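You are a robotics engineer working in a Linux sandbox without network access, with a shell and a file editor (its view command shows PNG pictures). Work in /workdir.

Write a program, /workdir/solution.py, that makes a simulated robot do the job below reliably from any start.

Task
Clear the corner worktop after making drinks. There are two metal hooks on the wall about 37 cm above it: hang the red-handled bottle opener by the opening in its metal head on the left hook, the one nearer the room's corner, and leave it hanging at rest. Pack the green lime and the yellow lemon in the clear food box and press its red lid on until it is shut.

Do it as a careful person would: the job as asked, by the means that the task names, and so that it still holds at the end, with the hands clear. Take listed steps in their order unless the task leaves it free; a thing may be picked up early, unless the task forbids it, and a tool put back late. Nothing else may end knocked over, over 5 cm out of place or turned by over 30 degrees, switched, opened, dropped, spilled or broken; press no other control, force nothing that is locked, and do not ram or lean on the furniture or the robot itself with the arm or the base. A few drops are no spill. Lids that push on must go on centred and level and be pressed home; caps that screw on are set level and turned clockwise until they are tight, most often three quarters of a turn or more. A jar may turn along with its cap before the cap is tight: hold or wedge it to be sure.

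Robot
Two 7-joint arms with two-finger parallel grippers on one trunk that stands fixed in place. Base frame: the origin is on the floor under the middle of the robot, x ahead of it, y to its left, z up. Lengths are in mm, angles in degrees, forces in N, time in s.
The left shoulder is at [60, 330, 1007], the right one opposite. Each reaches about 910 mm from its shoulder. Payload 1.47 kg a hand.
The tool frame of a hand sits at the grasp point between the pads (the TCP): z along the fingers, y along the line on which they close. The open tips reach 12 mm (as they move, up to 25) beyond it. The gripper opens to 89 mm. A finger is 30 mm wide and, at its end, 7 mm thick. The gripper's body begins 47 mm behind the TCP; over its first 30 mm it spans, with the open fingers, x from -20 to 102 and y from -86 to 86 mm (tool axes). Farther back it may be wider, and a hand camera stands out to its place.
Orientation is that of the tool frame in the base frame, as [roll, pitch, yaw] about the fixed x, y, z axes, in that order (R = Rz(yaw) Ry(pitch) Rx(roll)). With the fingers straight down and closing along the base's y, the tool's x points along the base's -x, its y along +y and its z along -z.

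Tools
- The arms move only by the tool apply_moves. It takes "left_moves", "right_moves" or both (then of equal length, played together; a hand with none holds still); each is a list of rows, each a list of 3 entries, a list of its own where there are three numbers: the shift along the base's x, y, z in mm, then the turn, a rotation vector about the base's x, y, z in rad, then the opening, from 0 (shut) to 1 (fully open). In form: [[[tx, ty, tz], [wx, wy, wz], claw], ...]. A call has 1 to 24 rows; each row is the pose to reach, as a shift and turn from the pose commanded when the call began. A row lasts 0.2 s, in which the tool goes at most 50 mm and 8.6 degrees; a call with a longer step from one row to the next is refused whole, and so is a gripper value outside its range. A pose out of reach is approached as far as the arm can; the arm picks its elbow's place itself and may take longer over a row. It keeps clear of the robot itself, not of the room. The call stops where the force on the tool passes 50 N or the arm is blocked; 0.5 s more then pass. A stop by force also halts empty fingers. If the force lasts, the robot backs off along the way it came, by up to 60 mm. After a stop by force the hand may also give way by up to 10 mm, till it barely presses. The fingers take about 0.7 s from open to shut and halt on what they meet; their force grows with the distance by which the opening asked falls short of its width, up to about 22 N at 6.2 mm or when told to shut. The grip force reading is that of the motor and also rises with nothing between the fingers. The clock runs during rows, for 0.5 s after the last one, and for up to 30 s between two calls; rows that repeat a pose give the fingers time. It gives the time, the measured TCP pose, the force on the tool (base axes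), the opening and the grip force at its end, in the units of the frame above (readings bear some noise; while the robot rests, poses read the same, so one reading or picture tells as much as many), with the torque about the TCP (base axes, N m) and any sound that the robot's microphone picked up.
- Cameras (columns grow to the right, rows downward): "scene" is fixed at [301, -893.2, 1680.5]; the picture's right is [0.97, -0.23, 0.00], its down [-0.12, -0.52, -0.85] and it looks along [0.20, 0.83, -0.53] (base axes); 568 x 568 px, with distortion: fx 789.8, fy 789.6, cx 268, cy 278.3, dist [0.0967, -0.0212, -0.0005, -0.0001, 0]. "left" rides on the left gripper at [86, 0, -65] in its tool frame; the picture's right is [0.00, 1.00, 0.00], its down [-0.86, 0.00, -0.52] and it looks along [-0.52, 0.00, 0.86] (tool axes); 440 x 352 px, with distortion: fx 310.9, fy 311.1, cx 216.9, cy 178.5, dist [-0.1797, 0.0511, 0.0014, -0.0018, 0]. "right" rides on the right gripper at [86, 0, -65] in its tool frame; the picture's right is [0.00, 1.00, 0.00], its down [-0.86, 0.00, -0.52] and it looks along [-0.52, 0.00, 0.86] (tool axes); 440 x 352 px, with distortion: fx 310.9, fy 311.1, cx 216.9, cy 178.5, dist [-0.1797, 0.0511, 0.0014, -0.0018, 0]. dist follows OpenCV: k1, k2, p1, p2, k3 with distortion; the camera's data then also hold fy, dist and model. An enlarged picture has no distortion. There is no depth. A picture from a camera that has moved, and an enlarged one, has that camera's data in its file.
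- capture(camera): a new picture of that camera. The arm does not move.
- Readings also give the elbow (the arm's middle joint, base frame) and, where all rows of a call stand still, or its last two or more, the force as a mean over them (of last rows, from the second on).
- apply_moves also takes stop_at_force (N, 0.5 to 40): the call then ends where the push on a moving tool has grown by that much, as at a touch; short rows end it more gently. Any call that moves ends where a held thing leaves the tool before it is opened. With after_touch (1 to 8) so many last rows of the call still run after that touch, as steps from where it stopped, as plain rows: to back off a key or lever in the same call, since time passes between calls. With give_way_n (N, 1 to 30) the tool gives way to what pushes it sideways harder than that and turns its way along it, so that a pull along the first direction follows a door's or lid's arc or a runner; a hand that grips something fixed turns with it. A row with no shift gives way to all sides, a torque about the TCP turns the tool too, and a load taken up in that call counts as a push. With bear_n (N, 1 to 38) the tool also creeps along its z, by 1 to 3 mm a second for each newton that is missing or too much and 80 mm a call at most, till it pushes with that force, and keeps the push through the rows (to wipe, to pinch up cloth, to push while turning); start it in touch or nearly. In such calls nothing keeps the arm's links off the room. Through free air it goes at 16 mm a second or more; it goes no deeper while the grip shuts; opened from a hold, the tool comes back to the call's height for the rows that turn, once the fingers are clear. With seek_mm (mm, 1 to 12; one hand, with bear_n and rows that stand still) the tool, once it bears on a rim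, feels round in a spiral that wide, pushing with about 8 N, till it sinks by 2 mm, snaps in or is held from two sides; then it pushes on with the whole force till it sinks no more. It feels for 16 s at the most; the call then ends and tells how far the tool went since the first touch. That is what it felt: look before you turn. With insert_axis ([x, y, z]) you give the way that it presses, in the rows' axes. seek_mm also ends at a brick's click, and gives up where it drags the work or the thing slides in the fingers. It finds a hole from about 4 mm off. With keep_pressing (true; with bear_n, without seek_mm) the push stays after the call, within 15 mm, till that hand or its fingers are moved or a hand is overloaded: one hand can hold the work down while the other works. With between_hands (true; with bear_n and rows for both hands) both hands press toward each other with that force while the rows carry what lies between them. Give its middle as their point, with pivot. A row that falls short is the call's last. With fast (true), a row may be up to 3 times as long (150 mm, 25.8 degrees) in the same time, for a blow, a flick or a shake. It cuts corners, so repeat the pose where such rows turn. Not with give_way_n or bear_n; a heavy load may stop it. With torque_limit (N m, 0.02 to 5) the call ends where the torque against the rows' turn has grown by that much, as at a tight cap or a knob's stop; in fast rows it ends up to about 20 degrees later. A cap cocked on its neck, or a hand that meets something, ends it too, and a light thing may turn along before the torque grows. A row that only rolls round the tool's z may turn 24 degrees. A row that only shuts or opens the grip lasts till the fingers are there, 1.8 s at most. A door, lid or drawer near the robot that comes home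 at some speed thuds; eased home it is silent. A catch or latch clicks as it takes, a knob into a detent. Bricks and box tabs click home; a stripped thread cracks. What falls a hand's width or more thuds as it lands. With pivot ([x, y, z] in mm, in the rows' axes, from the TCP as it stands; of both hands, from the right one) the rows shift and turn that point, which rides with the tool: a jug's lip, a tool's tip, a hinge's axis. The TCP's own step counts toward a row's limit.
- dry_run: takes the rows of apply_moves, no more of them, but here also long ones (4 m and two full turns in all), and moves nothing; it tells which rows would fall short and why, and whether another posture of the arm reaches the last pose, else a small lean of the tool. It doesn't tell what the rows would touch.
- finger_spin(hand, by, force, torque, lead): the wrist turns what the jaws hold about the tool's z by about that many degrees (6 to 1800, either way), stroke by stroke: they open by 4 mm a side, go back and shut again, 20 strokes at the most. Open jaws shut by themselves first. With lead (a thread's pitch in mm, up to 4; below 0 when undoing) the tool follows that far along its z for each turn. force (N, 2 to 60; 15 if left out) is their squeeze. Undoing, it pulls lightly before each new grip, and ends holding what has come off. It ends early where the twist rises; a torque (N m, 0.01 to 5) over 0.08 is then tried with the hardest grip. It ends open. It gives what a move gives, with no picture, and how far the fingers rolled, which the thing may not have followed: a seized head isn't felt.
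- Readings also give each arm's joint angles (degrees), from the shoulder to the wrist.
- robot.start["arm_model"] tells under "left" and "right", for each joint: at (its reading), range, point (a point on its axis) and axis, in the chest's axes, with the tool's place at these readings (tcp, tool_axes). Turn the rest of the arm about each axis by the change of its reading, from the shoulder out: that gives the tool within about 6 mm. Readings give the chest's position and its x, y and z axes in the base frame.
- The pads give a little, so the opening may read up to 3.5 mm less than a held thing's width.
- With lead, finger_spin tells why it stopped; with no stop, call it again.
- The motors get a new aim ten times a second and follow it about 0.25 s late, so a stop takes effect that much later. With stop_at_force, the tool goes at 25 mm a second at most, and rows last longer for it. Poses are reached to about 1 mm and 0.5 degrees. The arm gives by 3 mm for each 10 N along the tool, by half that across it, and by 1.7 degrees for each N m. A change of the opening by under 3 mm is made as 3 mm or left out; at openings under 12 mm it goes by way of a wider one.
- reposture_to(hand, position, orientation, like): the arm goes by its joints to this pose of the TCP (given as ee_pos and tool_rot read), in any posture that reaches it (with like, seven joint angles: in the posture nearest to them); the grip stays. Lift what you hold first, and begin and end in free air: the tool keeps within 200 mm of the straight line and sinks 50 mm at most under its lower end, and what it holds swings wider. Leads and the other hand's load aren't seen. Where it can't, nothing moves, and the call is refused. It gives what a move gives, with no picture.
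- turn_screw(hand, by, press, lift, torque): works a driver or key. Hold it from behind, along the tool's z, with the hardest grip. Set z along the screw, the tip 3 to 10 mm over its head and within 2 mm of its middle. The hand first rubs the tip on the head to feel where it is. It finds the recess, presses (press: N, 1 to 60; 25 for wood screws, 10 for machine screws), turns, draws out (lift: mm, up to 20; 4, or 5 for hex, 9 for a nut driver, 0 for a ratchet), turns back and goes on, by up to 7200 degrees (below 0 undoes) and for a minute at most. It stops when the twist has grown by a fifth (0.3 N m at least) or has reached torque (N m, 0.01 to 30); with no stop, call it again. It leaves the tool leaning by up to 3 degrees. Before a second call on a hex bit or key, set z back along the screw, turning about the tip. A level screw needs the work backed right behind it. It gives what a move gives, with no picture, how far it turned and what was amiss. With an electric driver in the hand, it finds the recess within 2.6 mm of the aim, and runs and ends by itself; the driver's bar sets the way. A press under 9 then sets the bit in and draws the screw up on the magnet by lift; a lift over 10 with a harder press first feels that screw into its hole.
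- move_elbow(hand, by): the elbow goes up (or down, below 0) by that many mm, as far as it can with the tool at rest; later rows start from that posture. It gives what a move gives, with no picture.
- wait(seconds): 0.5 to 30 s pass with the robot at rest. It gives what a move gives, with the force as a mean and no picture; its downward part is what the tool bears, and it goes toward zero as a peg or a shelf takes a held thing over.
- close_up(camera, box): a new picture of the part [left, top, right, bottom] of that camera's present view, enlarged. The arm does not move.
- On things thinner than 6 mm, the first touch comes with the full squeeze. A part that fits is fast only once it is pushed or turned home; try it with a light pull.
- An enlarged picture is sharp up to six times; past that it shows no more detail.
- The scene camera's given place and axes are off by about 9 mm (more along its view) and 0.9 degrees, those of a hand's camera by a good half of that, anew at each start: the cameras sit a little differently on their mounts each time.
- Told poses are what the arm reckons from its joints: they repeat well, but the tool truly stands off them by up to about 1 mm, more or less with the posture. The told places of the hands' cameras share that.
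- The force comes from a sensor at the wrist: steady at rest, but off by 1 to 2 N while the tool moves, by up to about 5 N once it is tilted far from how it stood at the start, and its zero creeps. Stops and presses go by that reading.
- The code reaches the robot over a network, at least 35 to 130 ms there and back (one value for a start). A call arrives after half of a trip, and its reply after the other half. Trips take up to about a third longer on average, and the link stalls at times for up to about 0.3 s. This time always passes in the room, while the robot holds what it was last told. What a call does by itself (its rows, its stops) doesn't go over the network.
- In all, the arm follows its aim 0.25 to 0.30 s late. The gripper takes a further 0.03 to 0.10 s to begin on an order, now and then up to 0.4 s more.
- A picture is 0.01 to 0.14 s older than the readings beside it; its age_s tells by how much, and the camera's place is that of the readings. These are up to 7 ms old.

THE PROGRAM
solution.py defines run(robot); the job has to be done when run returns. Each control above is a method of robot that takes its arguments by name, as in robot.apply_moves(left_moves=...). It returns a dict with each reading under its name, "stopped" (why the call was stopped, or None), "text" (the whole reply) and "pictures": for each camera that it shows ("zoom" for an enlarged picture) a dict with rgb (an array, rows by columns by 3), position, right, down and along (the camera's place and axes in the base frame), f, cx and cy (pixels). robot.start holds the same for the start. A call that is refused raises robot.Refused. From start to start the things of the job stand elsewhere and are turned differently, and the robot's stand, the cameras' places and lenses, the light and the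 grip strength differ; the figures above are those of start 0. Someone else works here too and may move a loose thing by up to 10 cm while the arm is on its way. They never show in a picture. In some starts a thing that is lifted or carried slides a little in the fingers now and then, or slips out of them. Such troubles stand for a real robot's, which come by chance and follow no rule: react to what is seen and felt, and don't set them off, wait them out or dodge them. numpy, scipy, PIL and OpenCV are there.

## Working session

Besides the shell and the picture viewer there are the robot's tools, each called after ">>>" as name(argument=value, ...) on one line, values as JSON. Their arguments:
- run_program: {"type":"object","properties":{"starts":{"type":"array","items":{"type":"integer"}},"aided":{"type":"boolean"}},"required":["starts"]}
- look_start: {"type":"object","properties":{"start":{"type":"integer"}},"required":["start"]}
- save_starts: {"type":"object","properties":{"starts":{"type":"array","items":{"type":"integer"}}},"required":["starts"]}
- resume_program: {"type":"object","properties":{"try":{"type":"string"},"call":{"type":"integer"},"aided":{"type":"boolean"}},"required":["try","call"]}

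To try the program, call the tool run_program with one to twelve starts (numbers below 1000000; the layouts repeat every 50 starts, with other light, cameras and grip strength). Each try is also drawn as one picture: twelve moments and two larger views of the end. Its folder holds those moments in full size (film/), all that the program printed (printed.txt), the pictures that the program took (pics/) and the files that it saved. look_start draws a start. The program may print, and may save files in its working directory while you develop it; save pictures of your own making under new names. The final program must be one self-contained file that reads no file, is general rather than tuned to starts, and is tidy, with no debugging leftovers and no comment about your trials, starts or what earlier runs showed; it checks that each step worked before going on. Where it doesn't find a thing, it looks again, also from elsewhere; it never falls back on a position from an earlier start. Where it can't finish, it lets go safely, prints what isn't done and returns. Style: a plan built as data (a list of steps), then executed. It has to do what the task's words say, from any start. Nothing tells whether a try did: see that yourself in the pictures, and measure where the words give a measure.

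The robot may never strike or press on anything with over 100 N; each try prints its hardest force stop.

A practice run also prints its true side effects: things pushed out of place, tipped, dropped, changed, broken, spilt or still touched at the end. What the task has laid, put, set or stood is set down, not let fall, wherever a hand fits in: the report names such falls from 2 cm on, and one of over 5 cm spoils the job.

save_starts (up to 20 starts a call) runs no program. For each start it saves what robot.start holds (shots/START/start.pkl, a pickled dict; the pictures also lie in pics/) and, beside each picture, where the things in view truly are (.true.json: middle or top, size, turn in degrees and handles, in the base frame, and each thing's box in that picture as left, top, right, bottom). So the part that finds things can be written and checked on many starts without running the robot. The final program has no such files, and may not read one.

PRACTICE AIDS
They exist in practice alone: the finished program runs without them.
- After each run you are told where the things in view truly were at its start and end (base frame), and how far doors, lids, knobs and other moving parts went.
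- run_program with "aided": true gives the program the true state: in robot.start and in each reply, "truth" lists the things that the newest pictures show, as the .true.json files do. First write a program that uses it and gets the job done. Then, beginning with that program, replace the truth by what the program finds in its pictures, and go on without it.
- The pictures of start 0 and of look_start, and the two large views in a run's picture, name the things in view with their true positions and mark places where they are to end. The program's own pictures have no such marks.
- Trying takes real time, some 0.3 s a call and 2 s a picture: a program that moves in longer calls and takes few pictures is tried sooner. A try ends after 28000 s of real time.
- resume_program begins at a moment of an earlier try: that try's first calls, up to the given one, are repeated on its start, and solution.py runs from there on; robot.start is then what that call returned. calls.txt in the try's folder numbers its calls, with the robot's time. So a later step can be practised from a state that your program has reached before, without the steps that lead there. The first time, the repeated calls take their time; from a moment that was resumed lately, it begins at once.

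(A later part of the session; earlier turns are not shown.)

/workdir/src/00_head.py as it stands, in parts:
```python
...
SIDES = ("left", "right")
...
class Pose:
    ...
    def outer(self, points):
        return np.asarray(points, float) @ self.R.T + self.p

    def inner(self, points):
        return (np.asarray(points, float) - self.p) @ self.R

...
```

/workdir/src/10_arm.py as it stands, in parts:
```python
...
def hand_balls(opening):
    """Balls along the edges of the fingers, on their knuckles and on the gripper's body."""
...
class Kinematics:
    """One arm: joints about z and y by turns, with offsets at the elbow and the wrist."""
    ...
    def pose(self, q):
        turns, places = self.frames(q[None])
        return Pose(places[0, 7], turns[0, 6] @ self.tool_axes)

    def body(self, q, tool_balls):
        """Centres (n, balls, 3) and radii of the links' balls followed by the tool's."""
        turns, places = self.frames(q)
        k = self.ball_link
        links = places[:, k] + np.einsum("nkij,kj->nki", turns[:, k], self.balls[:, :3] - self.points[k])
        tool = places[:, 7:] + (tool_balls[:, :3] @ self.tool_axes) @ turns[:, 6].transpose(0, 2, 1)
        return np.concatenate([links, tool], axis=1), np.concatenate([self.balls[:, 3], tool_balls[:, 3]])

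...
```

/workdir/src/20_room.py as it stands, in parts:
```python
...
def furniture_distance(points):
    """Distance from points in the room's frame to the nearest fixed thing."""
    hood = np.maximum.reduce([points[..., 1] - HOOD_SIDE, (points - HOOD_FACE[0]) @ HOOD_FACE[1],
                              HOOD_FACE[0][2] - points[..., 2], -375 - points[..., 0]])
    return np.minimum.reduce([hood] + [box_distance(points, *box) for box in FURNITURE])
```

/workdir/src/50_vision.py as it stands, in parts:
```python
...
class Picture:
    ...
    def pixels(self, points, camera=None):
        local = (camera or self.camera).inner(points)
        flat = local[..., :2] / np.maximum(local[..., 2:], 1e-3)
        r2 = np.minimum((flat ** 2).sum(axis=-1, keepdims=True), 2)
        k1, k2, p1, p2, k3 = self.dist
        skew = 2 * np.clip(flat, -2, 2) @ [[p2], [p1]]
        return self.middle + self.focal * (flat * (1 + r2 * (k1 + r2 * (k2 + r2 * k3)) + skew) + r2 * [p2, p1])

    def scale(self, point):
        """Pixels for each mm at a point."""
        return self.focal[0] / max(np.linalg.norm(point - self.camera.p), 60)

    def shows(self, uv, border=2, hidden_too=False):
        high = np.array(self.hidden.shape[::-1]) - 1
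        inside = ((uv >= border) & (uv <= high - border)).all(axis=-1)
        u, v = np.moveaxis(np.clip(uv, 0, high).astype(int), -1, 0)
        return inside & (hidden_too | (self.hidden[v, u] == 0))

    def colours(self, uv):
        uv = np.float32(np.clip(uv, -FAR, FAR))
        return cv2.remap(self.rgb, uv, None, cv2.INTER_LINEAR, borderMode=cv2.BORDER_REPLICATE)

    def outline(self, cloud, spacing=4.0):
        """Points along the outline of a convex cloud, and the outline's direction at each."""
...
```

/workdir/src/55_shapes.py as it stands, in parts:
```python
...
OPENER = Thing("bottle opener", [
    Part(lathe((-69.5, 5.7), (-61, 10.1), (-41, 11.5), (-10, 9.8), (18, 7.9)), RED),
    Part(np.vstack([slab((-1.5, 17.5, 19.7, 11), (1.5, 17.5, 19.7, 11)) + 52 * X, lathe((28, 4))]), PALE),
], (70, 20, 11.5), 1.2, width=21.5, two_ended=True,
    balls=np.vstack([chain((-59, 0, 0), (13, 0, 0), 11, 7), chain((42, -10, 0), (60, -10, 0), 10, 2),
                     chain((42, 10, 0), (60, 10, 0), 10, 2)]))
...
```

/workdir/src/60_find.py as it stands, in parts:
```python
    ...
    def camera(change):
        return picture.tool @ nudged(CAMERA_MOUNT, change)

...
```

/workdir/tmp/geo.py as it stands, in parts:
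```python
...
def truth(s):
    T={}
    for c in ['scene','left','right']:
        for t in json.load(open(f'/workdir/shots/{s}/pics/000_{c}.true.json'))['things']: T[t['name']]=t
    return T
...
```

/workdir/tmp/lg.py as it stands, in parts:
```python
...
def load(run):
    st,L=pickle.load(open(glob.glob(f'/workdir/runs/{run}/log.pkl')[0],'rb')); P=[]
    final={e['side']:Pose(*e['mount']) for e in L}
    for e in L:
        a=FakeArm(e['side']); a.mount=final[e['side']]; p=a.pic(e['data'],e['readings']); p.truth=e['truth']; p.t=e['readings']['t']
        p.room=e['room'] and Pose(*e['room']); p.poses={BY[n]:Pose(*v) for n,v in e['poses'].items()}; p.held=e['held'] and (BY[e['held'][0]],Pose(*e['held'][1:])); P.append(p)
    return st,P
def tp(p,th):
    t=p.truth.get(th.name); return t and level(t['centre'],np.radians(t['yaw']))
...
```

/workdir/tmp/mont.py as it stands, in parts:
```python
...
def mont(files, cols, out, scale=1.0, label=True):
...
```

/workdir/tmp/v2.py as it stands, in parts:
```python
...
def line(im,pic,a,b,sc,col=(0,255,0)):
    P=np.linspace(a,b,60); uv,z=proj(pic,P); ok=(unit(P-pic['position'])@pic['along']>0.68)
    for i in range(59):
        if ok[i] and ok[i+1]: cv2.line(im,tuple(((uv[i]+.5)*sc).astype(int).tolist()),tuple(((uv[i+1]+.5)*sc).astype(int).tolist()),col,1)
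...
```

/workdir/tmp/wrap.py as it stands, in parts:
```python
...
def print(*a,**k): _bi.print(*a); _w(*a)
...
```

```bash
cd /workdir && W=170 tmp/d 033_start5 | head -120
```

```text
 117.7 STEP hang the bottle opener (real 104s, call 88)
 117.7 grasp bottle opener None 0.6s
 117.7 grasp bottle opener ('left', [0.34, -0.02, -0.94], 'k0', 'o44') 0.5s
 133.8 #7 bottle opener seen 0.94/1.00 [857.6 261.3 811.5] moved 11 err [-0.4 0.3 -0.5] -2°
 139.0 #8 bottle opener seen 0.90/1.00 [857.3 261.9 811.5] moved 1 err [-0.7 0.9 -0.5] -2°
 145.6 near 3 left ball 11 [21. 73. -48. 41. 51. 59. -102.]
 147.2 near 3 left ball 11 [21. 73. -48. 41. 51. 59. -102.]
 149.6 near -16 left ball 11 [17. 70. -48. 33. 48. 67. -98.]
 149.6 ! apply_moves stopped in row 9 (left hand): the arm was blocked (forearm on something outside); the commanded pose is now the measured one None
 150.7 near -16 left ball 11 [17. 70. -48. 31. 47. 68. -98.]
 150.7 ! apply_moves stopped in row 2 (left hand): the arm was blocked (forearm on something outside); the commanded pose is now the measured one None
Setback: the left hand was stopped: stopped in row 2 (left hand): the arm was blocked (forearm on something outside); the commanded pose is now the measured one.
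 150.7 SET DOWN bottle opener
 159.7 travel left True shunned 0 9s [60. 26. -22. 92. -6. 76. 41.]
 168.2 feel left 12.4 [0.6 0.1 12.4] [493.4 21.5 831.7] [0.1 -0.1 1. ]
 169.6 let go bottle opener True w 21.7->37.4 [508.2 28.8 811.9] in box [0.1 -0.2 0.8]
 173.5 grasp bottle opener ('left', [0.5, -0.0, -0.87], 'k0', 'o44') 12.1s
 190.4 #9 lid seen 1.00/0.36 [559.7 -178.7 814. ] moved 6 err [0.7 1.3 1. ] -0°
 190.4 #9 bottle opener seen 0.76/1.00 [508.3 30.1 811.4] moved 1 err [-0.7 0.1 -0.6] -0°
 195.6 #10 bottle opener seen 0.69/1.00 [505.9 29.7 811.7] moved 2 err [-3.1 -0.3 -0.3] -1°
 206.6 #11 in hand 0.79 [12.9 0. 27.8] [164.9 -3.6 42.1] w 22.4 err [-4.3 -0.4 0.4] -1°
 214.1 travel left True shunned 0 8s [40. 18. -16. 65. -21. 67. 27.]
 215.2 #12 in hand 0.64 [11.9 0.3 28.4] [163.7 -5.3 55.7] w 22.4 err [-4.5 -0.5 -0.9] 1°
 236.2 feel left 1.7 [-0.2 0.2 1.7] [875.6 100.4 1080.4] [0.9 -0.2 1.3]
 249.5 #13 in hand 0.60 [12.2 0.3 29.1] [163.9 -5.7 57.7] w 22.4 err [-3.6 -0.6 -2.2] 2°
Setback: the left arm finds no free way.
 249.5 SET DOWN bottle opener
 265.9 feel left 16.2 [0.6 0.2 16.2] [488.6 8.8 830.8] [0. -0.1 0.5]
 267.3 let go bottle opener True w 22.4->38.8 [507.5 29. 815.7] in box [0.1 -0.1 1.1]
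 271.0 grasp bottle opener ('left', [0.35, 0.35, -0.87], 'k0', 'o44') 9.0s
 283.9 #14 lime seen 1.00/0.41 [498.6 209.5 823. ] moved 7 err [2.6 -1.5 0. ] 14°
 283.9 #14 bottle opener seen 0.90/1.00 [510.3 31.5 811.4] moved 4 err [-1.7 -0.5 0.4] 1°
 289.1 #15 bottle opener seen 0.88/1.00 [509.1 30.5 811.4] moved 2 err [-2.9 -1.5 0.4] 1°
 300.1 #16 in hand 0.86 [15.4 0.4 29.4] [-167.9 -1.6 -52.3] w 22.0 err [-0.5 0.4 0.1] 1°
 304.2 travel left True shunned 0 4s [37. 14. -10. 74. -28. 58. 51.]
 305.3 #17 in hand 0.67 [14.5 0.7 30.3] [-163.3 2.8 -64.8] w 22.0 err [-0.3 0.5 -0.5] 4°
Setback: the left arm finds no free way.
 305.3 SET DOWN bottle opener
 320.5 feel left 21.6 [0.3 -0.1 21.6] [505.2 -1.9 833.2] [0.2 -0.1 0.2]
 321.9 let go bottle opener True w 22.0->37.4 [508.4 29.3 821.1] in box [0.1 -0.2 0.5]
 325.8 grasp bottle opener ('left', [-0.0, 0.5, -0.87], 'k0', 'o44') 8.5s
 338.2 #18 bottle opener seen 0.89/1.00 [508.4 30.9 811.3] moved 2 err [-1.6 -1.1 0.3] 1°
 343.2 #19 bottle opener seen 0.87/1.00 [508.6 29.5 811.1] moved 1 err [-1.4 -2.5 0.1] 1°
 353.9 #20 in hand 0.91 [15.2 0.3 29.6] [-166.9 -2.5 -52.2] w 22.0 err [-1.5 0.1 0.2] 1°
 359.5 travel left True shunned 0 6s [48. 14. -24. 75. -23. 55. 49.]
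 360.6 #21 in hand 0.66 [14.3 0.7 30.2] [-161.8 1.7 -64.8] w 22.0 err [-0.3 -0.1 -0.8] 3°
Setback: the left arm finds no free way.
 360.6 SET DOWN bottle opener
 375.7 feel left 21.8 [0.1 0.2 21.8] [483.8 9.6 833.1] [0.3 -0.2 0. ]
 377.1 let go bottle opener True w 22.0->37.4 [508.2 29.1 821.2] in box [0.3 -0.2 0.3]
 380.9 grasp bottle opener ('left', [0.35, 0.35, -0.87], 'k0', 'o44') 8.7s
 393.6 #22 bottle opener seen 0.90/1.00 [510.4 28.8 811.4] moved 2 err [-1.6 -0.2 0.4] 1°
 398.8 #23 bottle opener seen 0.87/1.00 [509.1 27.4 811.5] moved 2 err [-2.9 -1.6 0.5] 1°
 409.6 #24 in hand 0.86 [15.2 0.4 29.2] [-167.9 -1.4 -52.5] w 22.0 err [-0.8 0.1 0.1] 2°
 413.8 travel left True shunned 0 4s [37. 14. -10. 74. -28. 58. 51.]
 414.9 #25 in hand 0.66 [14.2 0.7 30.3] [-162.4 2.2 -64.5] w 22.0 err [0. 0.6 -1.2] 4°
Setback: the left arm finds no free way.
 414.9 SET DOWN bottle opener
 430.2 feel left 21.3 [0.4 -0.1 21.3] [504.9 -1.9 833. ] [0.5 -0.1 0.8]
 431.9 let go bottle opener True w 22.0->37.4 [508.4 29.1 820.8] in box [0.5 -0.3 0.9]
 435.7 grasp bottle opener ('left', [0.0, 0.5, -0.87], 'k0', 'o44') 9.1s
 449.6 #26 bottle opener seen 0.91/1.00 [505.7 30.6 811.3] moved 3 err [-1.3 -0.4 -0.7] -0°
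 454.7 #27 bottle opener seen 0.85/1.00 [506.1 28.8 811.1] moved 2 err [-0.9 -2.2 -0.9] -1°
 466.4 #28 in hand 0.86 [15. -0.4 29.7] [168.8 -1.7 52. ] w 22.0 err [-0.1 -0.4 0.4] -1°
 474.3 #29 in hand 0.64 [14. -0.1 30.8] [163. -8.6 65.2] w 22.0 err [0.3 -0.1 -1.8] 3°
Setback: the left arm finds no free way.
 474.3 SET DOWN bottle opener
 489.3 feel left 21.1 [0.2 0.1 21.1] [485.3 7.5 833.3] [0.8 -0.1 0.1]
 490.8 let go bottle opener True w 22.0->37.4 [508. 29.1 820.6] in box [0.6 0. 0.5]
Not done: hang the bottle opener.
 494.4 STEP pack the lime (real 535s, call 279)
 494.4 DRAG food box [-87. 23. 0.]
 506.2 #30 food box seen 1.00/0.83 [715.5 3.5 829.2] moved 8 err [0.5 0.5 -0.8] 0°
 506.2 DRAG food box [-87.4 21.6 0. ]
 513.1 #31 food box seen 1.00/0.89 [715.7 3.5 829.3] moved 0 err [0.7 0.5 -0.7] 0°
 522.4 feel left 11.7 [-1. 0.4 11.6] [716.4 2. 833.2] [0.6 0.2 1. ]
 527.0 bear 5 [631.5 23.4 832.8] [2.9 -0.5 5.8]
 540.3 #32 lemon seen 1.00/0.38 [838.2 -229.2 828. ] moved 7 err [-5.8 4.8 -0. ] -3°
 540.3 #32 bottle opener seen 0.92/1.00 [507.1 32.5 811.6] moved 4 err [-1.9 1.5 -0.4] -0°
 540.3 #32 food box seen 1.00/1.00 [631.6 26. 830. ] err [-1.4 1. -0. ] -0°
 540.3 DRAG food box [-75.6 -48.8 0. ]
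 547.6 #33 food box seen 1.00/0.91 [632.8 25.1 829.2] moved 2 err [-0.2 0.1 -0.8] -0°
 557.2 feel left 6.1 [0.7 0.2 6.1] [630.3 24.2 828.4] [0.3 -0.1 1.2]
 562.0 bear 5 [555.4 -23.9 828.1] [2. 0.9 3.7]
 570.8 #34 bottle opener seen 0.82/1.00 [504.6 33. 811.4] moved 4 err [-2.4 0. -0.6] 0°
 570.8 #34 food box seen 0.98/1.00 [559.4 -21.4 829.9] err [-1.6 1.6 -0.1] -0°
 570.8 grasp lime ('left', [0.0, 0.0, -1.0], 'k0', 'o68') 1.5s
 590.5 #35 lime seen 0.84/1.00 [499.5 211.4 823.1] moved 2 err [3.5 0.4 0.1] -2°
 595.8 #36 lime seen 0.71/1.00 [498.7 211.3 822.7] moved 1 err [2.7 0.3 -0.3] 4°
 606.7 #37 in hand 0.73 [-1.3 -0.3 17.3] [-179.7 -4. 7.9] w 44.4 err [1.6 -0. -2. ] 2°
 621.4 travel left True shunned 0 15s [57. 15. -24. 103. 7. 64. 19.]
 622.6 #38 in hand 0.71 [-1.3 -0.2 17.5] [-179.7 -3.9 9.4] w 44.4 err [1.4 -0.3 -2.2] 2°
 622.6 #38 food box seen 0.95/0.49 [561.2 -22.7 829.8] moved 2 err [0.2 0.3 -0.2] -0°
 625.6 #39 in hand 0.78 [-1.4 -0.1 17.5] [-179.6 -3.2 10.8] w 44.4 err [0.9 -0.6 -2.4] 3°
 625.6 #39 food box seen 0.85/0.75 [562.3 -22.7 829.3] moved 1 err [1.3 0.3 -0.7] -0°
 634.8 let go lime True w 44.4->50.0 [571.5 8.4 830.1] in box [32.3 -2.9 0.7] [0.5 0.7 0.3]
 648.7 #40 food box seen 0.98/1.00 [560.2 -21.9 829.5] moved 0 err [-0.8 1.1 -0.5] -0°
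 648.7 #40 lime seen 0.87/1.00 [571.4 8. 827.1] moved 0 err [-0.6 -0. 0.1] -3°
 648.7 STEP pack the lemon (real 696s, call 372)
 648.7 grasp lemon ('right', [0.5, -0.03, -0.87], 'k0', 'o78') 0.3s
 677.2 #41 lemon seen 0.87/1.00 [840.9 -233.8 828. ] moved 5 err [-3.1 0.2 0. ] -0°
 682.0 #42 lemon seen 0.80/1.00 [841.1 -233.5 827.8] moved 0 err [-2.9 0.5 -0.2] -0°
 692.8 #43 in hand 0.83 [-3.2 -0. 16.9] [-0.7 151. -0.7] w 54.2 err [-4.6 0.3 -4.2] -1°
 700.5 #44 in hand 0.88 [-3.8 -0.1 17.5] [-0.7 150.8 -0.7] w 54.2 err [-5.5 -2.4 -2. ] -1°
 700.5 #44 food box seen 0.99/0.51 [560.3 -22.9 829.8] moved 1 err [-0.7 0.1 -0.2] -0°
 700.5 #44 lime seen 0.92/0.46 [573.2 6.2 827. ] moved 2 err [1.2 -1.8 0. ] 0°
 703.3 #45 in hand 0.96 [-3.9 -0.2 17.7] [-0.5 149.9 -0.6] w 54.2 err [-6.1 -2.9 -2. ] -1°
 703.3 #45 food box seen 0.95/0.77 [560.6 -22.8 829.5] moved 0 err [-0.4 0.2 -0.5] -0°
 703.3 #45 lime seen 0.75/1.00 [573.7 6.7 827. ] moved 1 err [1.7 -1.3 0. ] -1°
 712.7 let go lemon True w 54.2->60.5 [554.6 -45.6 841.1] in box [-23.5 1.4 11.5] [0.2 -1.3 0.3]
 727.6 #46 food box seen 0.97/1.00 [561.2 -22.5 830.2] moved 0 err [0.2 0.5 0.2] -0°
 727.6 #46 lemon seen 0.78/1.00 [553.8 -53.5 831.9] moved 8 err [-1.2 -0.5 -2.1] 3°
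 727.6 STEP put the lid on (real 778s, call 423)
 727.6 grasp lid ('right', [0.06, 0.0, -1.0], 'k0', 'o34') 0.4s
 737.9 #47 lid seen 0.88/0.95 [559.4 -180.1 814.6] moved 3 err [0.4 -0.1 1.6] -0°
 743.1 #48 lid seen 0.97/0.90 [559.6 -180.2 814. ] moved 1 err [0.6 -0.2 1. ] -0°
 750.2 feel left 5.4 [-0.4 -0.2 5.4] [569.7 -222.9 843.5] [-0.6 -0.1 0.5]
 755.4 #49 in hand 0.90 [-12.2 -42.4 29.7] [180. 0.2 0. ] w 11.9 err [-0.1 -0.6 0. ] -0°
 763.7 #50 in hand 0.98 [-12.1 -42.5 30. ] [-180. -0.2 -0.4] w 11.9 err [-0.8 -0.4 0.3] -0°
 763.7 #50 food box seen 0.97/0.67 [561.6 -22.8 829.8] moved 1 err [0.6 0.2 -0.2] -0°
```

```bash
cd /workdir/tmp && cat > tr2.py <<'EOF'
from lg import *
run=sys.argv[1]; a,b=eval(sys.argv[2])
st,L=pickle.load(open(f'/workdir/runs/{run}/log.pkl','rb'))
T=pickle.load(open(f'/workdir/runs/{run}/trace.pkl','rb'))
K={s:Kinematics(st,s) for s in SIDES}; room=Pose(*L[-1]['room'])
for n,name,side,q0,q1,like,stopped,t,w,fs in T:
    if a<=t<=b:
        k=K[side]; cen,r=k.body(q1[None],hand_balls(w)); m=len(k.balls); d=(furniture_distance(room.inner(cen[0]))-r)[4:m]
        print(n,'%.0f'%t,name[:5],side[0],np.degrees(q1).round().astype(int),like and (np.degrees(q1)-like).round().astype(int),k.pose(q1).p.round(),'cl %.0f b%d'%(d.min(),d.argmin()+4),room.inner(cen[0,d.argmin()+4]).round(),(stopped or '')[:30])
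EOF
python tr2.py 033_start5 60,150
```

```text
41 61 repos l [ 55   5 -27  83  -3  78 -46] [ 3  0 -3  0  0  0  0] [ 550.   78. 1165.] cl 26 b14 [-686.  -91.  574.] 
42 62 repos l [ 56   3 -27  83  -2  80 -27] [ 8  0 -9  0  1  0  0] [ 532.   73. 1179.] cl 25 b14 [-695.  -84.  578.] 
43 63 repos l [ 56   1 -26  83  -2  82  -9] [ 14   0 -14   0   0   0   0] [ 513.   68. 1195.] cl 26 b14 [-703.  -78.  583.] 
44 64 repos l [ 57  -1 -24  82  -3  85  10] [ 20   0 -19   0   0   0   0] [ 493.   63. 1211.] cl 29 b14 [-711.  -73.  587.] 
45 66 repos l [32 -2  0 81  2 87 30] [ 1  0 -1  0  0  0  0] [ 475.   60. 1230.] cl 35 b14 [-724.  -65.  593.] 
46 67 repos l [32 -4  0 79  6 90 50] [ 8  0 -7  0 -1  0  0] [ 454.   53. 1249.] cl 33 b11 [-798.  -18.  504.] 
47 68 repos l [19 -6 12 78 12 92 69] [ 2  0 -2  0  0  0  0] [ 432.   46. 1266.] cl 33 b11 [-809.  -18.  506.] 
48 69 repos l [10 -7 19 77 17 95 89] [0 0 0 0 0 0 0] [ 409.   36. 1284.] cl 34 b11 [-819.  -19.  508.] 
49 71 repos l [ -1 -16  18  79  16 104 107] [0 0 0 0 0 0 0] [ 384.  135. 1299.] cl 24 b11 [-879.   -9.  510.] 
50 72 repos l [-12 -25  17  82  15 114 127] [0 0 0 0 0 0 0] [ 336.  211. 1306.] cl 25 b22 [-680.  -83.  734.] 
51 73 repos l [-24 -34  16  85  15 124 146] [-1  0  0  0  0  0  0] [ 271.  262. 1307.] cl 62 b25 [-675. -126.  763.] 
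52 74 repos l [-34 -43  14  88  13 134 165] [0 0 0 0 0 0 0] [ 200.  280. 1300.] cl 81 b25 [-727. -119.  758.] 
53 77 repos l [-35 -41  17  90  16 122 163] [-1  0  0  0  0  0  0] [ 264.  272. 1299.] cl 68 b28 [-683. -126.  645.] 
54 78 repos l [-35 -40  20  93  20 110 161] [-1  0  1  0  1  0 -1] [ 322.  257. 1302.] cl 71 b25 [-675. -136.  749.] 
55 79 repos l [-33 -39  22  96  22  97 159] [0 0 0 0 0 0 0] [ 376.  239. 1306.] cl 56 b22 [-721.  -90.  697.] 
56 81 repos l [-33 -38  25  99  26  85 157] [-1  0  0  0  0  0  0] [ 423.  222. 1312.] cl 45 b22 [-696.  -97.  675.] 
57 82 repos l [-32 -36  27 101  29  73 155] [-1  0  1  0  0  0  0] [ 465.  202. 1321.] cl 42 b22 [-673. -105.  653.] 
58 83 repos l [-31 -35  29 104  31  61 154] [0 0 0 0 0 0 0] [ 500.  186. 1329.] cl 45 b22 [-651. -113.  627.] 
59 84 repos l [-28 -31  31 108  33  49 153] [0 0 0 0 0 0 0] [ 535.  179. 1319.] cl 43 b21 [-650. -111.  588.] 
60 85 repos l [-26 -28  32 111  35  38 152] [0 0 0 0 0 0 0] [ 566.  175. 1303.] cl 46 b21 [-625. -114.  552.] 
61 86 repos l [-25 -24  35 115  38  27 151] [-2  0  1  0  1  1  0] [ 590.  171. 1285.] cl 53 b20 [-642. -117.  519.] 
62 87 repos l [-22 -21  35 119  40  15 150] [0 0 0 0 0 0 0] [ 608.  171. 1262.] cl 59 b20 [-627. -123.  484.] 
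65 90 repos l [-12 -15  32 115  38  16 150] [-1  0  0  0  0  0  0] [ 605.   98. 1252.] cl 44 b11 [-866.  -29.  513.] 
66 91 repos l [  0  -9  28 111  35  18 153] [1 0 0 0 0 0 0] [ 591.   21. 1235.] cl 39 b11 [-829.  -24.  510.] 
67 92 repos l [  4  -3  32 108  35  20 153] [-7  0  7  0  1  0  0] [ 566.  -56. 1212.] cl 45 b14 [-705. -102.  549.] 
68 93 repos l [  8   3  36 104  30  21 156] [-13   0  13   0  -2   0   1] [ 530. -132. 1184.] cl 44 b13 [-702. -103.  522.] 
69 94 repos l [ 28  11  16  90  33  19 153] [0 0 0 0 0 0 0] [ 578. -153. 1250.] cl 38 b12 [-700.  -97.  500.] 
70 96 repos l [ 35  19   9  76  34  16 152] [ 1  0 -1  0  0  1  0] [ 615. -172. 1304.] cl 41 b11 [-700. -100.  465.] 
71 97 repos l [ 42  26   2  62  35  13 151] [ 0  0 -1  0  0  1  0] [ 630. -193. 1358.] cl 60 b11 [-682. -131.  446.] 
72 98 repos l [ 44  28 -10  67  29   9 145] [ 0  0 -1  0  0  0  0] [ 696. -131. 1308.] cl 55 b11 [-684. -124.  449.] 
73 99 repos l [ 45  29 -19  72  21   5 141] [-1  0  1  0 -2  0  1] [ 749.  -56. 1274.] cl 49 b11 [-688. -116.  454.] 
74 100 repos l [ 47  30 -31  77  14   1 137] [-1 -1  2  0 -3  0  3] [ 785.   27. 1253.] cl 48 b11 [-696. -112.  460.] 
75 102 repos l [ 50  31 -44  82   7  -2 132] [-1  0  0  0 -4  0  3] [ 807.  114. 1246.] cl 51 b12 [-672. -125.  482.] 
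78 106 repos l [ 47  34 -40  79  10  -8 111] [0 0 0 0 0 0 0] [ 811.   84. 1245.] cl 53 b11 [-692. -119.  456.] 
79 107 repos l [ 46  37 -39  78   2 -14 102] [  0   0  -3   1 -12   0  13] [ 813.   61. 1244.] cl 54 b11 [-682. -124.  447.] 
80 108 repos l [ 44  40 -33  75  16 -20  69] [ 1  0 -2  0 -1  0  2] [ 815.   44. 1241.] cl 57 b11 [-664. -133.  430.] 
81 110 repos l [ 40  43 -26  72  21 -26  44] [-1  0  1  0  0  0 -1] [ 817.   38. 1234.] cl 55 b11 [-647. -132.  413.] 
82 111 repos l [ 39  46 -24  69  24 -32  25] [ 0  0 -1  0  0  0  1] [ 817.   35. 1229.] cl 60 b11 [-635. -137.  398.] 
83 112 repos l [ 36  49 -18  67  27 -38   2] [ 0  0  0  0 -1  0  0] [ 817.   42. 1220.] cl 59 b11 [-622. -136.  381.] 
84 114 repos l [ 34  53 -14  64  31 -44 -20] [ 0  0  0 -1  0  0  0] [ 817.   56. 1208.] cl 60 b11 [-609. -137.  361.] 
85 115 repos l [ 32  55 -11  63  34 -50 -40] [ 0  0 -1  0  0  0  1] [ 816.   77. 1193.] cl 57 b11 [-600. -134.  345.] 
86 117 repos l [ 30  58  -7  60  38 -55 -63] [ 0  0 -1  0  0  0  0] [ 813.  102. 1176.] cl 55 b11 [-590. -132.  325.] 
89 121 apply l [ 30  58  -7  60  38 -55 -63] None [ 813.  103. 1176.] cl 55 b11 [-590. -132.  326.] 
90 122 repos l [ 32  55  -7  60  36 -42 -66] [0 0 1 0 0 0 0] [ 826.   44. 1181.] cl 61 b11 [-598. -138.  341.] 
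91 123 repos l [ 35  52  -8  59  34 -28 -71] [ 0  0  0  0  0  0 -1] [ 825.  -16. 1180.] cl 69 b11 [-608. -146.  355.] 
92 124 repos l [ 37  49  -8  59  30 -15 -73] [ 0  0  0  1 -1 -1  1] [ 811.  -72. 1176.] cl 73 b11 [-617. -150.  369.] 
93 125 repos l [ 36  50 -13  60  24  -2 -77] [-2 -1  2  1 -6 -1  5] [ 830.  -54. 1120.] cl 64 b11 [-617. -141.  372.] 
94 126 repos l [ 39  51 -24  59  32  13 -90] [ 1  0 -2  0  2  0 -1] [ 840.  -21. 1067.] cl 69 b11 [-623. -146.  379.] 
95 128 repos l [ 39  52 -29  59  31  26 -97] [ 0  0 -1  0  1  0  0] [ 839.   22. 1018.] cl 65 b11 [-625. -142.  383.] 
96 129 repos l [ 36  54 -35  57  35  36 -99] [ 0  0  1  0 -1  0  0] [851. 100. 990.] cl 52 b11 [-620. -129.  382.] 
97 130 repos l [  32   56  -40   55   39   45 -101] [-1 -1  3  1 -3 -1  1] [851. 167. 969.] cl 38 b11 [-617. -115.  381.] 
98 132 repos l [  30   58  -47   53   45   56 -104] [-1 -1  4  1 -4 -1  1] [841. 227. 955.] cl 28 b11 [-616. -105.  382.] 
99 133 repos l [  27   60  -54   51   51   66 -107] [-1 -2  4  1 -4 -2  1] [824. 275. 945.] cl 21 b11 [-615.  -98.  382.] 
102 138 apply l [  26   66  -51   52   52   60 -105] None [833. 276. 878.] cl 24 b11 [-599. -101.  356.] 
105 142 apply l [  27   66  -51   52   51   59 -105] None [834. 278. 878.] cl 25 b11 [-599. -102.  355.] 
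106 146 apply l [  21   73  -48   41   51   59 -102] None [851. 277. 832.] cl 3 b11 [-579.  -80.  315.] 
107 147 apply l [  21   73  -48   41   51   59 -102] None [851. 277. 832.] cl 3 b11 [-579.  -80.  315.] 
108 150 apply l [ 17  70 -48  33  48  67 -98] None [850. 275. 903.] cl -16 b11 [-585.  -61.  330.] stopped in row 9 (left hand): 
```

```bash
cd /workdir/tmp && python lg.py 033_start5 11,12,16,17 2 1.6 0.7 True
```

```text
(no output)
```

View /workdir/tmp/m1.png

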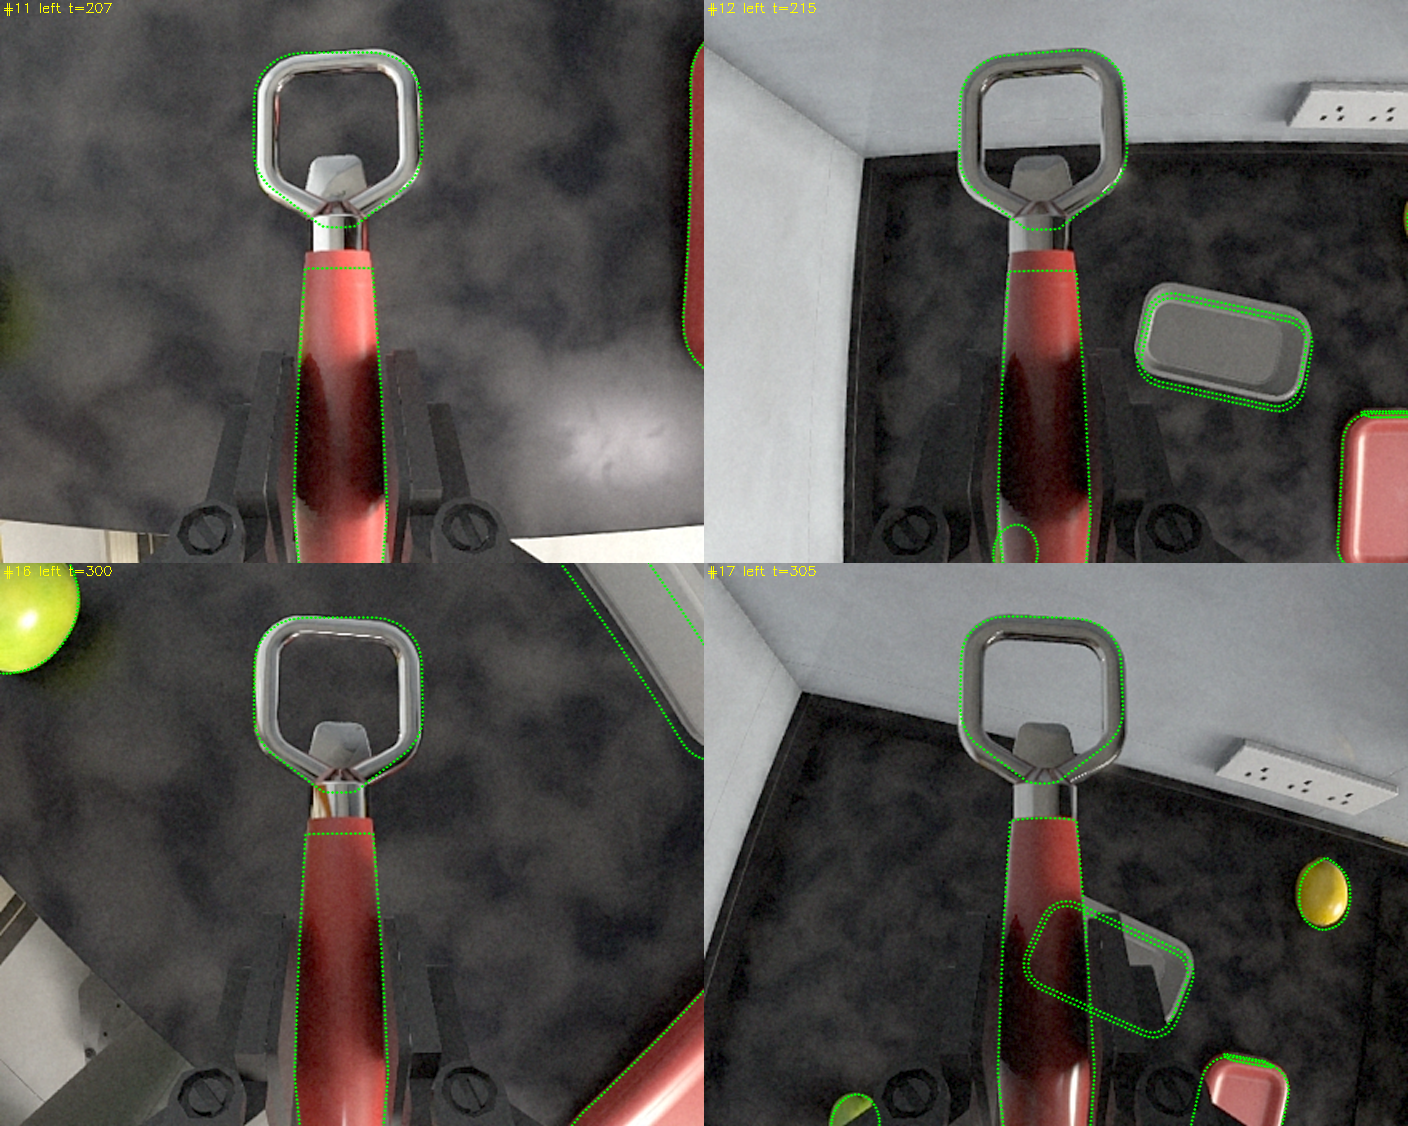

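```bash
cd /workdir/tmp && cat > op1.py <<'EOF'
from lg import *
import os
D=[]
for f in sorted(glob.glob('/workdir/runs/0[23]*/log.pkl')):
    run=f.split('/')[-2]
    try: st,P=load(run)
    except Exception as e: continue
    for i,p in enumerate(P):
        t=tp(p,OPENER)
        if p.held and p.held[0] is OPENER:
            D.append((run,i,'hand',p,p.tool@p.held[1],t))
        elif t and t.p[2]<815 and p.scale(t.p)>1.2 and p.shows(p.pixels(t.outer([[-65,0,0],[65,0,0]])),5).all():
            D.append((run,i,'table',p,t,t))
if __name__=='__main__':
  for d in D:
    p=d[3]; print(d[0],d[1],d[2],'%.1f'%p.scale(d[4].p),d[4].inner(p.camera.p).round(),'tool z',p.tool.R[:,2].round(1))
  print(D[0][3].truth.get('bottle opener'))
EOF
python op1.py | cut -c1-150 | tail -90
```

```text
030_start13 49 table 1.2 [ 55. -27. 241.] tool z [-0.2 -0.1 -1. ]
030_start13 50 table 1.3 [ -17. -126.  213.] tool z [-0.3 -0.8 -0.6]
030_start13 53 table 1.2 [ 56. -27. 241.] tool z [-0.2 -0.1 -1. ]
030_start13 54 table 1.2 [ -16. -128.  213.] tool z [-0.3 -0.8 -0.6]
030_start13 57 table 1.2 [ 52. -37. 241.] tool z [ 0.  -0.5 -0.9]
030_start13 58 table 1.3 [ -16. -128.  213.] tool z [-0.3 -0.8 -0.6]
030_start13 61 table 1.2 [ 53. -31. 241.] tool z [-0.1 -0.3 -0.9]
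030_start13 62 table 1.3 [ -15. -127.  212.] tool z [-0.3 -0.8 -0.6]
030_start13 66 table 1.2 [ 56. -27. 241.] tool z [-0.2 -0.1 -1. ]
030_start13 67 table 1.3 [ -16. -128.  212.] tool z [-0.3 -0.8 -0.6]
030_start13 70 table 1.2 [ 56. -26. 241.] tool z [-0.2 -0.1 -1. ]
030_start13 71 table 1.3 [ -16. -127.  212.] tool z [-0.3 -0.8 -0.6]
030_start13 74 table 1.2 [ 53. -36. 241.] tool z [ 0.  -0.5 -0.9]
030_start13 75 table 1.3 [ -17. -128.  212.] tool z [-0.3 -0.8 -0.6]
030_start13 78 table 1.2 [ 53. -31. 241.] tool z [-0.1 -0.3 -0.9]
030_start13 79 table 1.3 [ -16. -127.  213.] tool z [-0.3 -0.8 -0.6]
030_start13 83 table 1.2 [ 56. -27. 242.] tool z [-0.2 -0.1 -1. ]
030_start13 84 table 1.2 [ -17. -128.  213.] tool z [-0.3 -0.8 -0.6]
030_start13 88 table 1.2 [ 56. -26. 242.] tool z [-0.2 -0.1 -1. ]
030_start13 89 table 1.3 [ -16. -127.  213.] tool z [-0.3 -0.8 -0.6]
030_start13 93 table 1.2 [ 56. -27. 242.] tool z [-0.2 -0.1 -1. ]
030_start13 94 table 1.3 [ -16. -128.  212.] tool z [-0.3 -0.8 -0.6]
030_start13 97 table 1.2 [ 53. -36. 241.] tool z [ 0.  -0.5 -0.9]
030_start13 98 table 1.3 [ -15. -127.  213.] tool z [-0.3 -0.8 -0.6]
030_start13 101 table 1.2 [ 54. -30. 241.] tool z [-0.1 -0.3 -0.9]
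030_start13 102 table 1.3 [ -15. -126.  213.] tool z [-0.3 -0.8 -0.6]
030_start13 105 table 1.2 [ 53. -31. 242.] tool z [-0.1 -0.3 -0.9]
030_start13 106 table 1.2 [ -16. -128.  213.] tool z [-0.3 -0.8 -0.6]
030_start13 109 table 1.3 [ 56. -26. 241.] tool z [-0.2 -0.1 -1. ]
030_start13 110 table 1.3 [ -15. -128.  213.] tool z [-0.3 -0.8 -0.6]
030_start13 113 table 1.2 [ 56. -27. 241.] tool z [-0.2 -0.1 -1. ]
030_start13 114 table 1.3 [ -16. -127.  212.] tool z [-0.3 -0.8 -0.6]
030_start13 151 table 1.2 [  5.  74. 244.] tool z [-0.2 -0.3 -0.9]
030_start13 152 table 1.4 [-78. -15. 211.] tool z [-0.2 -0.8 -0.6]
030_start13 157 table 1.2 [  6.  60. 243.] tool z [-0.2 -0.3 -0.9]
030_start13 158 table 1.4 [-74. -29. 212.] tool z [-0.2 -0.8 -0.6]
030_start5 7 table 1.5 [ 69. -65. 191.] tool z [ 0.3 -0.  -0.9]
030_start5 8 table 2.0 [ 70. -49. 126.] tool z [ 0.3 -0.  -0.9]
030_start5 9 table 1.4 [ 32.  24. 215.] tool z [ 0.3 -0.2 -1. ]
030_start5 10 table 2.0 [ 33.  26. 150.] tool z [ 0.3 -0.2 -1. ]
030_start5 11 hand 2.7 [ 45.  17. 104.] tool z [ 0.3 -0.2 -1. ]
030_start5 12 table 1.4 [ 30.  25. 216.] tool z [ 0.3 -0.2 -1. ]
030_start5 13 table 2.0 [ 32.  26. 150.] tool z [ 0.3 -0.2 -1. ]
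030_start5 14 hand 2.7 [ 46.  16. 103.] tool z [ 0.3 -0.2 -1. ]
030_start5 15 hand 2.7 [50. 56. 87.] tool z [ 0.4 -0.5 -0.8]
030_start7 7 table 1.4 [-10.  -1. 226.] tool z [ 0.3 -0.4 -0.9]
030_start7 8 table 1.5 [ 68. -46. 193.] tool z [ 0.3  0.2 -0.9]
030_start7 9 table 2.0 [ 70. -46. 129.] tool z [ 0.3  0.2 -0.9]
030_start7 10 hand 2.8 [ 72. -27.  82.] tool z [ 0.3  0.2 -0.9]
030_start7 11 table 1.4 [ 35.  21. 217.] tool z [ 0.3  0.1 -1. ]
030_start7 12 table 2.0 [ 34.  29. 150.] tool z [ 0.3  0.1 -1. ]
030_start7 13 hand 2.7 [ 47.  21. 104.] tool z [ 0.3  0.1 -1. ]
030_start7 14 hand 2.7 [ 46.  13. 106.] tool z [ 0.4 -0.1 -0.9]
033_start13 9 hand 3.1 [61. 34. 71.] tool z [ 0.3 -0.  -0.9]
033_start13 10 hand 3.1 [60. 24. 77.] tool z [ 0.1 -0.2 -1. ]
033_start5 7 table 1.4 [ 70. -63. 193.] tool z [ 0.3 -0.  -0.9]
033_start5 8 table 2.0 [ 69. -51. 126.] tool z [ 0.3 -0.  -0.9]
033_start5 9 table 1.4 [ -8.  -2. 224.] tool z [ 0.5 -0.  -0.9]
033_start5 10 table 2.0 [ -9.  -1. 159.] tool z [ 0.5  0.  -0.9]
033_start5 11 hand 2.6 [ 17.  -1. 116.] tool z [ 0.5  0.  -0.9]
033_start5 12 hand 2.6 [ 20. -21. 114.] tool z [ 0.6  0.2 -0.8]
033_start5 13 hand 2.6 [  2. -17. 117.] tool z [ 0.7  0.3 -0.7]
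033_start5 14 table 1.4 [-14.  -1. 226.] tool z [ 0.4  0.4 -0.9]
033_start5 15 table 1.9 [-10.  -0. 160.] tool z [ 0.4  0.3 -0.9]
033_start5 16 hand 2.6 [ 17.  -1. 116.] tool z [ 0.4  0.3 -0.9]
033_start5 17 hand 2.7 [  5.   8. 117.] tool z [ 0.7  0.1 -0.7]
033_start5 18 table 1.4 [-12.  -0. 225.] tool z [ 0.   0.5 -0.9]
033_start5 19 table 1.9 [ -8.  -1. 160.] tool z [ 0.   0.5 -0.9]
033_start5 20 hand 2.6 [ 16.  -1. 117.] tool z [ 0.   0.5 -0.9]
033_start5 21 hand 2.6 [  5.  10. 117.] tool z [ 0.7  0.1 -0.7]
033_start5 22 table 1.4 [-11.   1. 225.] tool z [ 0.4  0.4 -0.9]
033_start5 23 table 1.9 [ -9.  -0. 161.] tool z [ 0.4  0.3 -0.9]
033_start5 24 hand 2.6 [ 17.  -1. 116.] tool z [ 0.4  0.3 -0.9]
033_start5 25 hand 2.7 [  5.   7. 117.] tool z [ 0.7  0.1 -0.7]
033_start5 26 table 1.4 [-10.  -4. 224.] tool z [-0.   0.5 -0.9]
033_start5 27 table 2.0 [ -9.  -0. 159.] tool z [ 0.   0.5 -0.9]
033_start5 28 hand 2.6 [ 17.  -2. 117.] tool z [ 0.   0.5 -0.9]
033_start5 29 hand 2.6 [  6.  -9. 117.] tool z [ 0.7  0.2 -0.7]
033_start5 38 table 1.4 [ 37. -75. 199.] tool z [-0.  0. -1.]
033_start5 40 table 1.3 [-11. -11. 247.] tool z [ 0.   0.2 -1. ]
033_start5 45 table 1.3 [  70. -111.  194.] tool z [ 0.  0. -1.]
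033_start7 7 table 1.4 [-10.  -1. 226.] tool z [ 0.3 -0.4 -0.9]
033_start7 8 table 1.5 [ 69. -46. 193.] tool z [ 0.3  0.2 -0.9]
033_start7 9 table 2.0 [ 68. -47. 128.] tool z [ 0.3  0.1 -0.9]
033_start7 10 hand 2.8 [ 72. -27.  82.] tool z [ 0.3  0.1 -0.9]
033_start7 11 table 1.4 [ 33.  -4. 215.] tool z [ 0.   0.3 -1. ]
033_start7 12 table 2.0 [ 34.   2. 151.] tool z [-0.   0.3 -1. ]
033_start7 13 hand 2.7 [ 47.   2. 103.] tool z [-0.   0.3 -1. ]
033_start7 14 hand 2.8 [ 46. -15. 102.] tool z [ 0.5  0.1 -0.9]
{'name': 'bottle opener', 'centre': [489.0, 364.0, 812.0], 'size': [140.0, 41.0, 23.0], 'yaw': -20.0, 'tilt': 0, 'foot_top_z': [800.0, 823.0], 'handle
```

```bash
cd /workdir/tmp && cat > op2.py <<'EOF'
from lg import *
ims=[]
for run,i in [('033_start5',8),('033_start5',10),('033_start7',9),('033_start7',12),('030_start13',50),('030_start13',152)]:
    st,P=load(run); p=P[i]; t=tp(p,OPENER); t=Pose(t.p*[1,1,0]+811.5*Z,t.R)
    s=4.0
    g=np.mgrid[30:-30:-1/s,-80:80:1/s].transpose(1,2,0); pts=np.stack([g[...,1],g[...,0],0*g[...,0]],-1)
    im=p.colours(p.pixels(t.outer(pts))); im=np.uint8(255*(np.clip(im,0,255)/255)**0.7).copy()
    for x in range(-70,71,10): cv2.line(im,(int((x+80)*s),0),(int((x+80)*s),25 if x else 40),(0,255,255)); cv2.line(im,(int((x+80)*s),215),(int((x+80)*s),240),(0,255,255))
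    for part in OPENER.parts:
        o=p.outline(t.outer(part.cloud))[0]; c=t.inner(p.camera.p); o=t.inner(o); o=c+(o-c)*(c[2]/(c[2]-o[:,2:]))
        for x,y,_ in o: cv2.circle(im,(int((x+80)*s),int((30-y)*s)),0,(0,255,0))
    cv2.putText(im,'%s #%d cam %s'%(run,i,t.inner(p.camera.p).round()),(3,55),0,0.45,(255,255,0)); ims.append(im)
mont(ims,2,'/workdir/tmp/m1.png',1)
print(P[50].truth['bottle opener'])
EOF
python op2.py
```

```text
{'name': 'bottle opener', 'centre': [372.0, 139.0, 811.0], 'size': [140.0, 41.0, 23.0], 'yaw': 178.0, 'tilt': 18, 'foot_top_z': [794.0, 829.0], 'handles': [[403.0, 137.0, 811.0]]}
```

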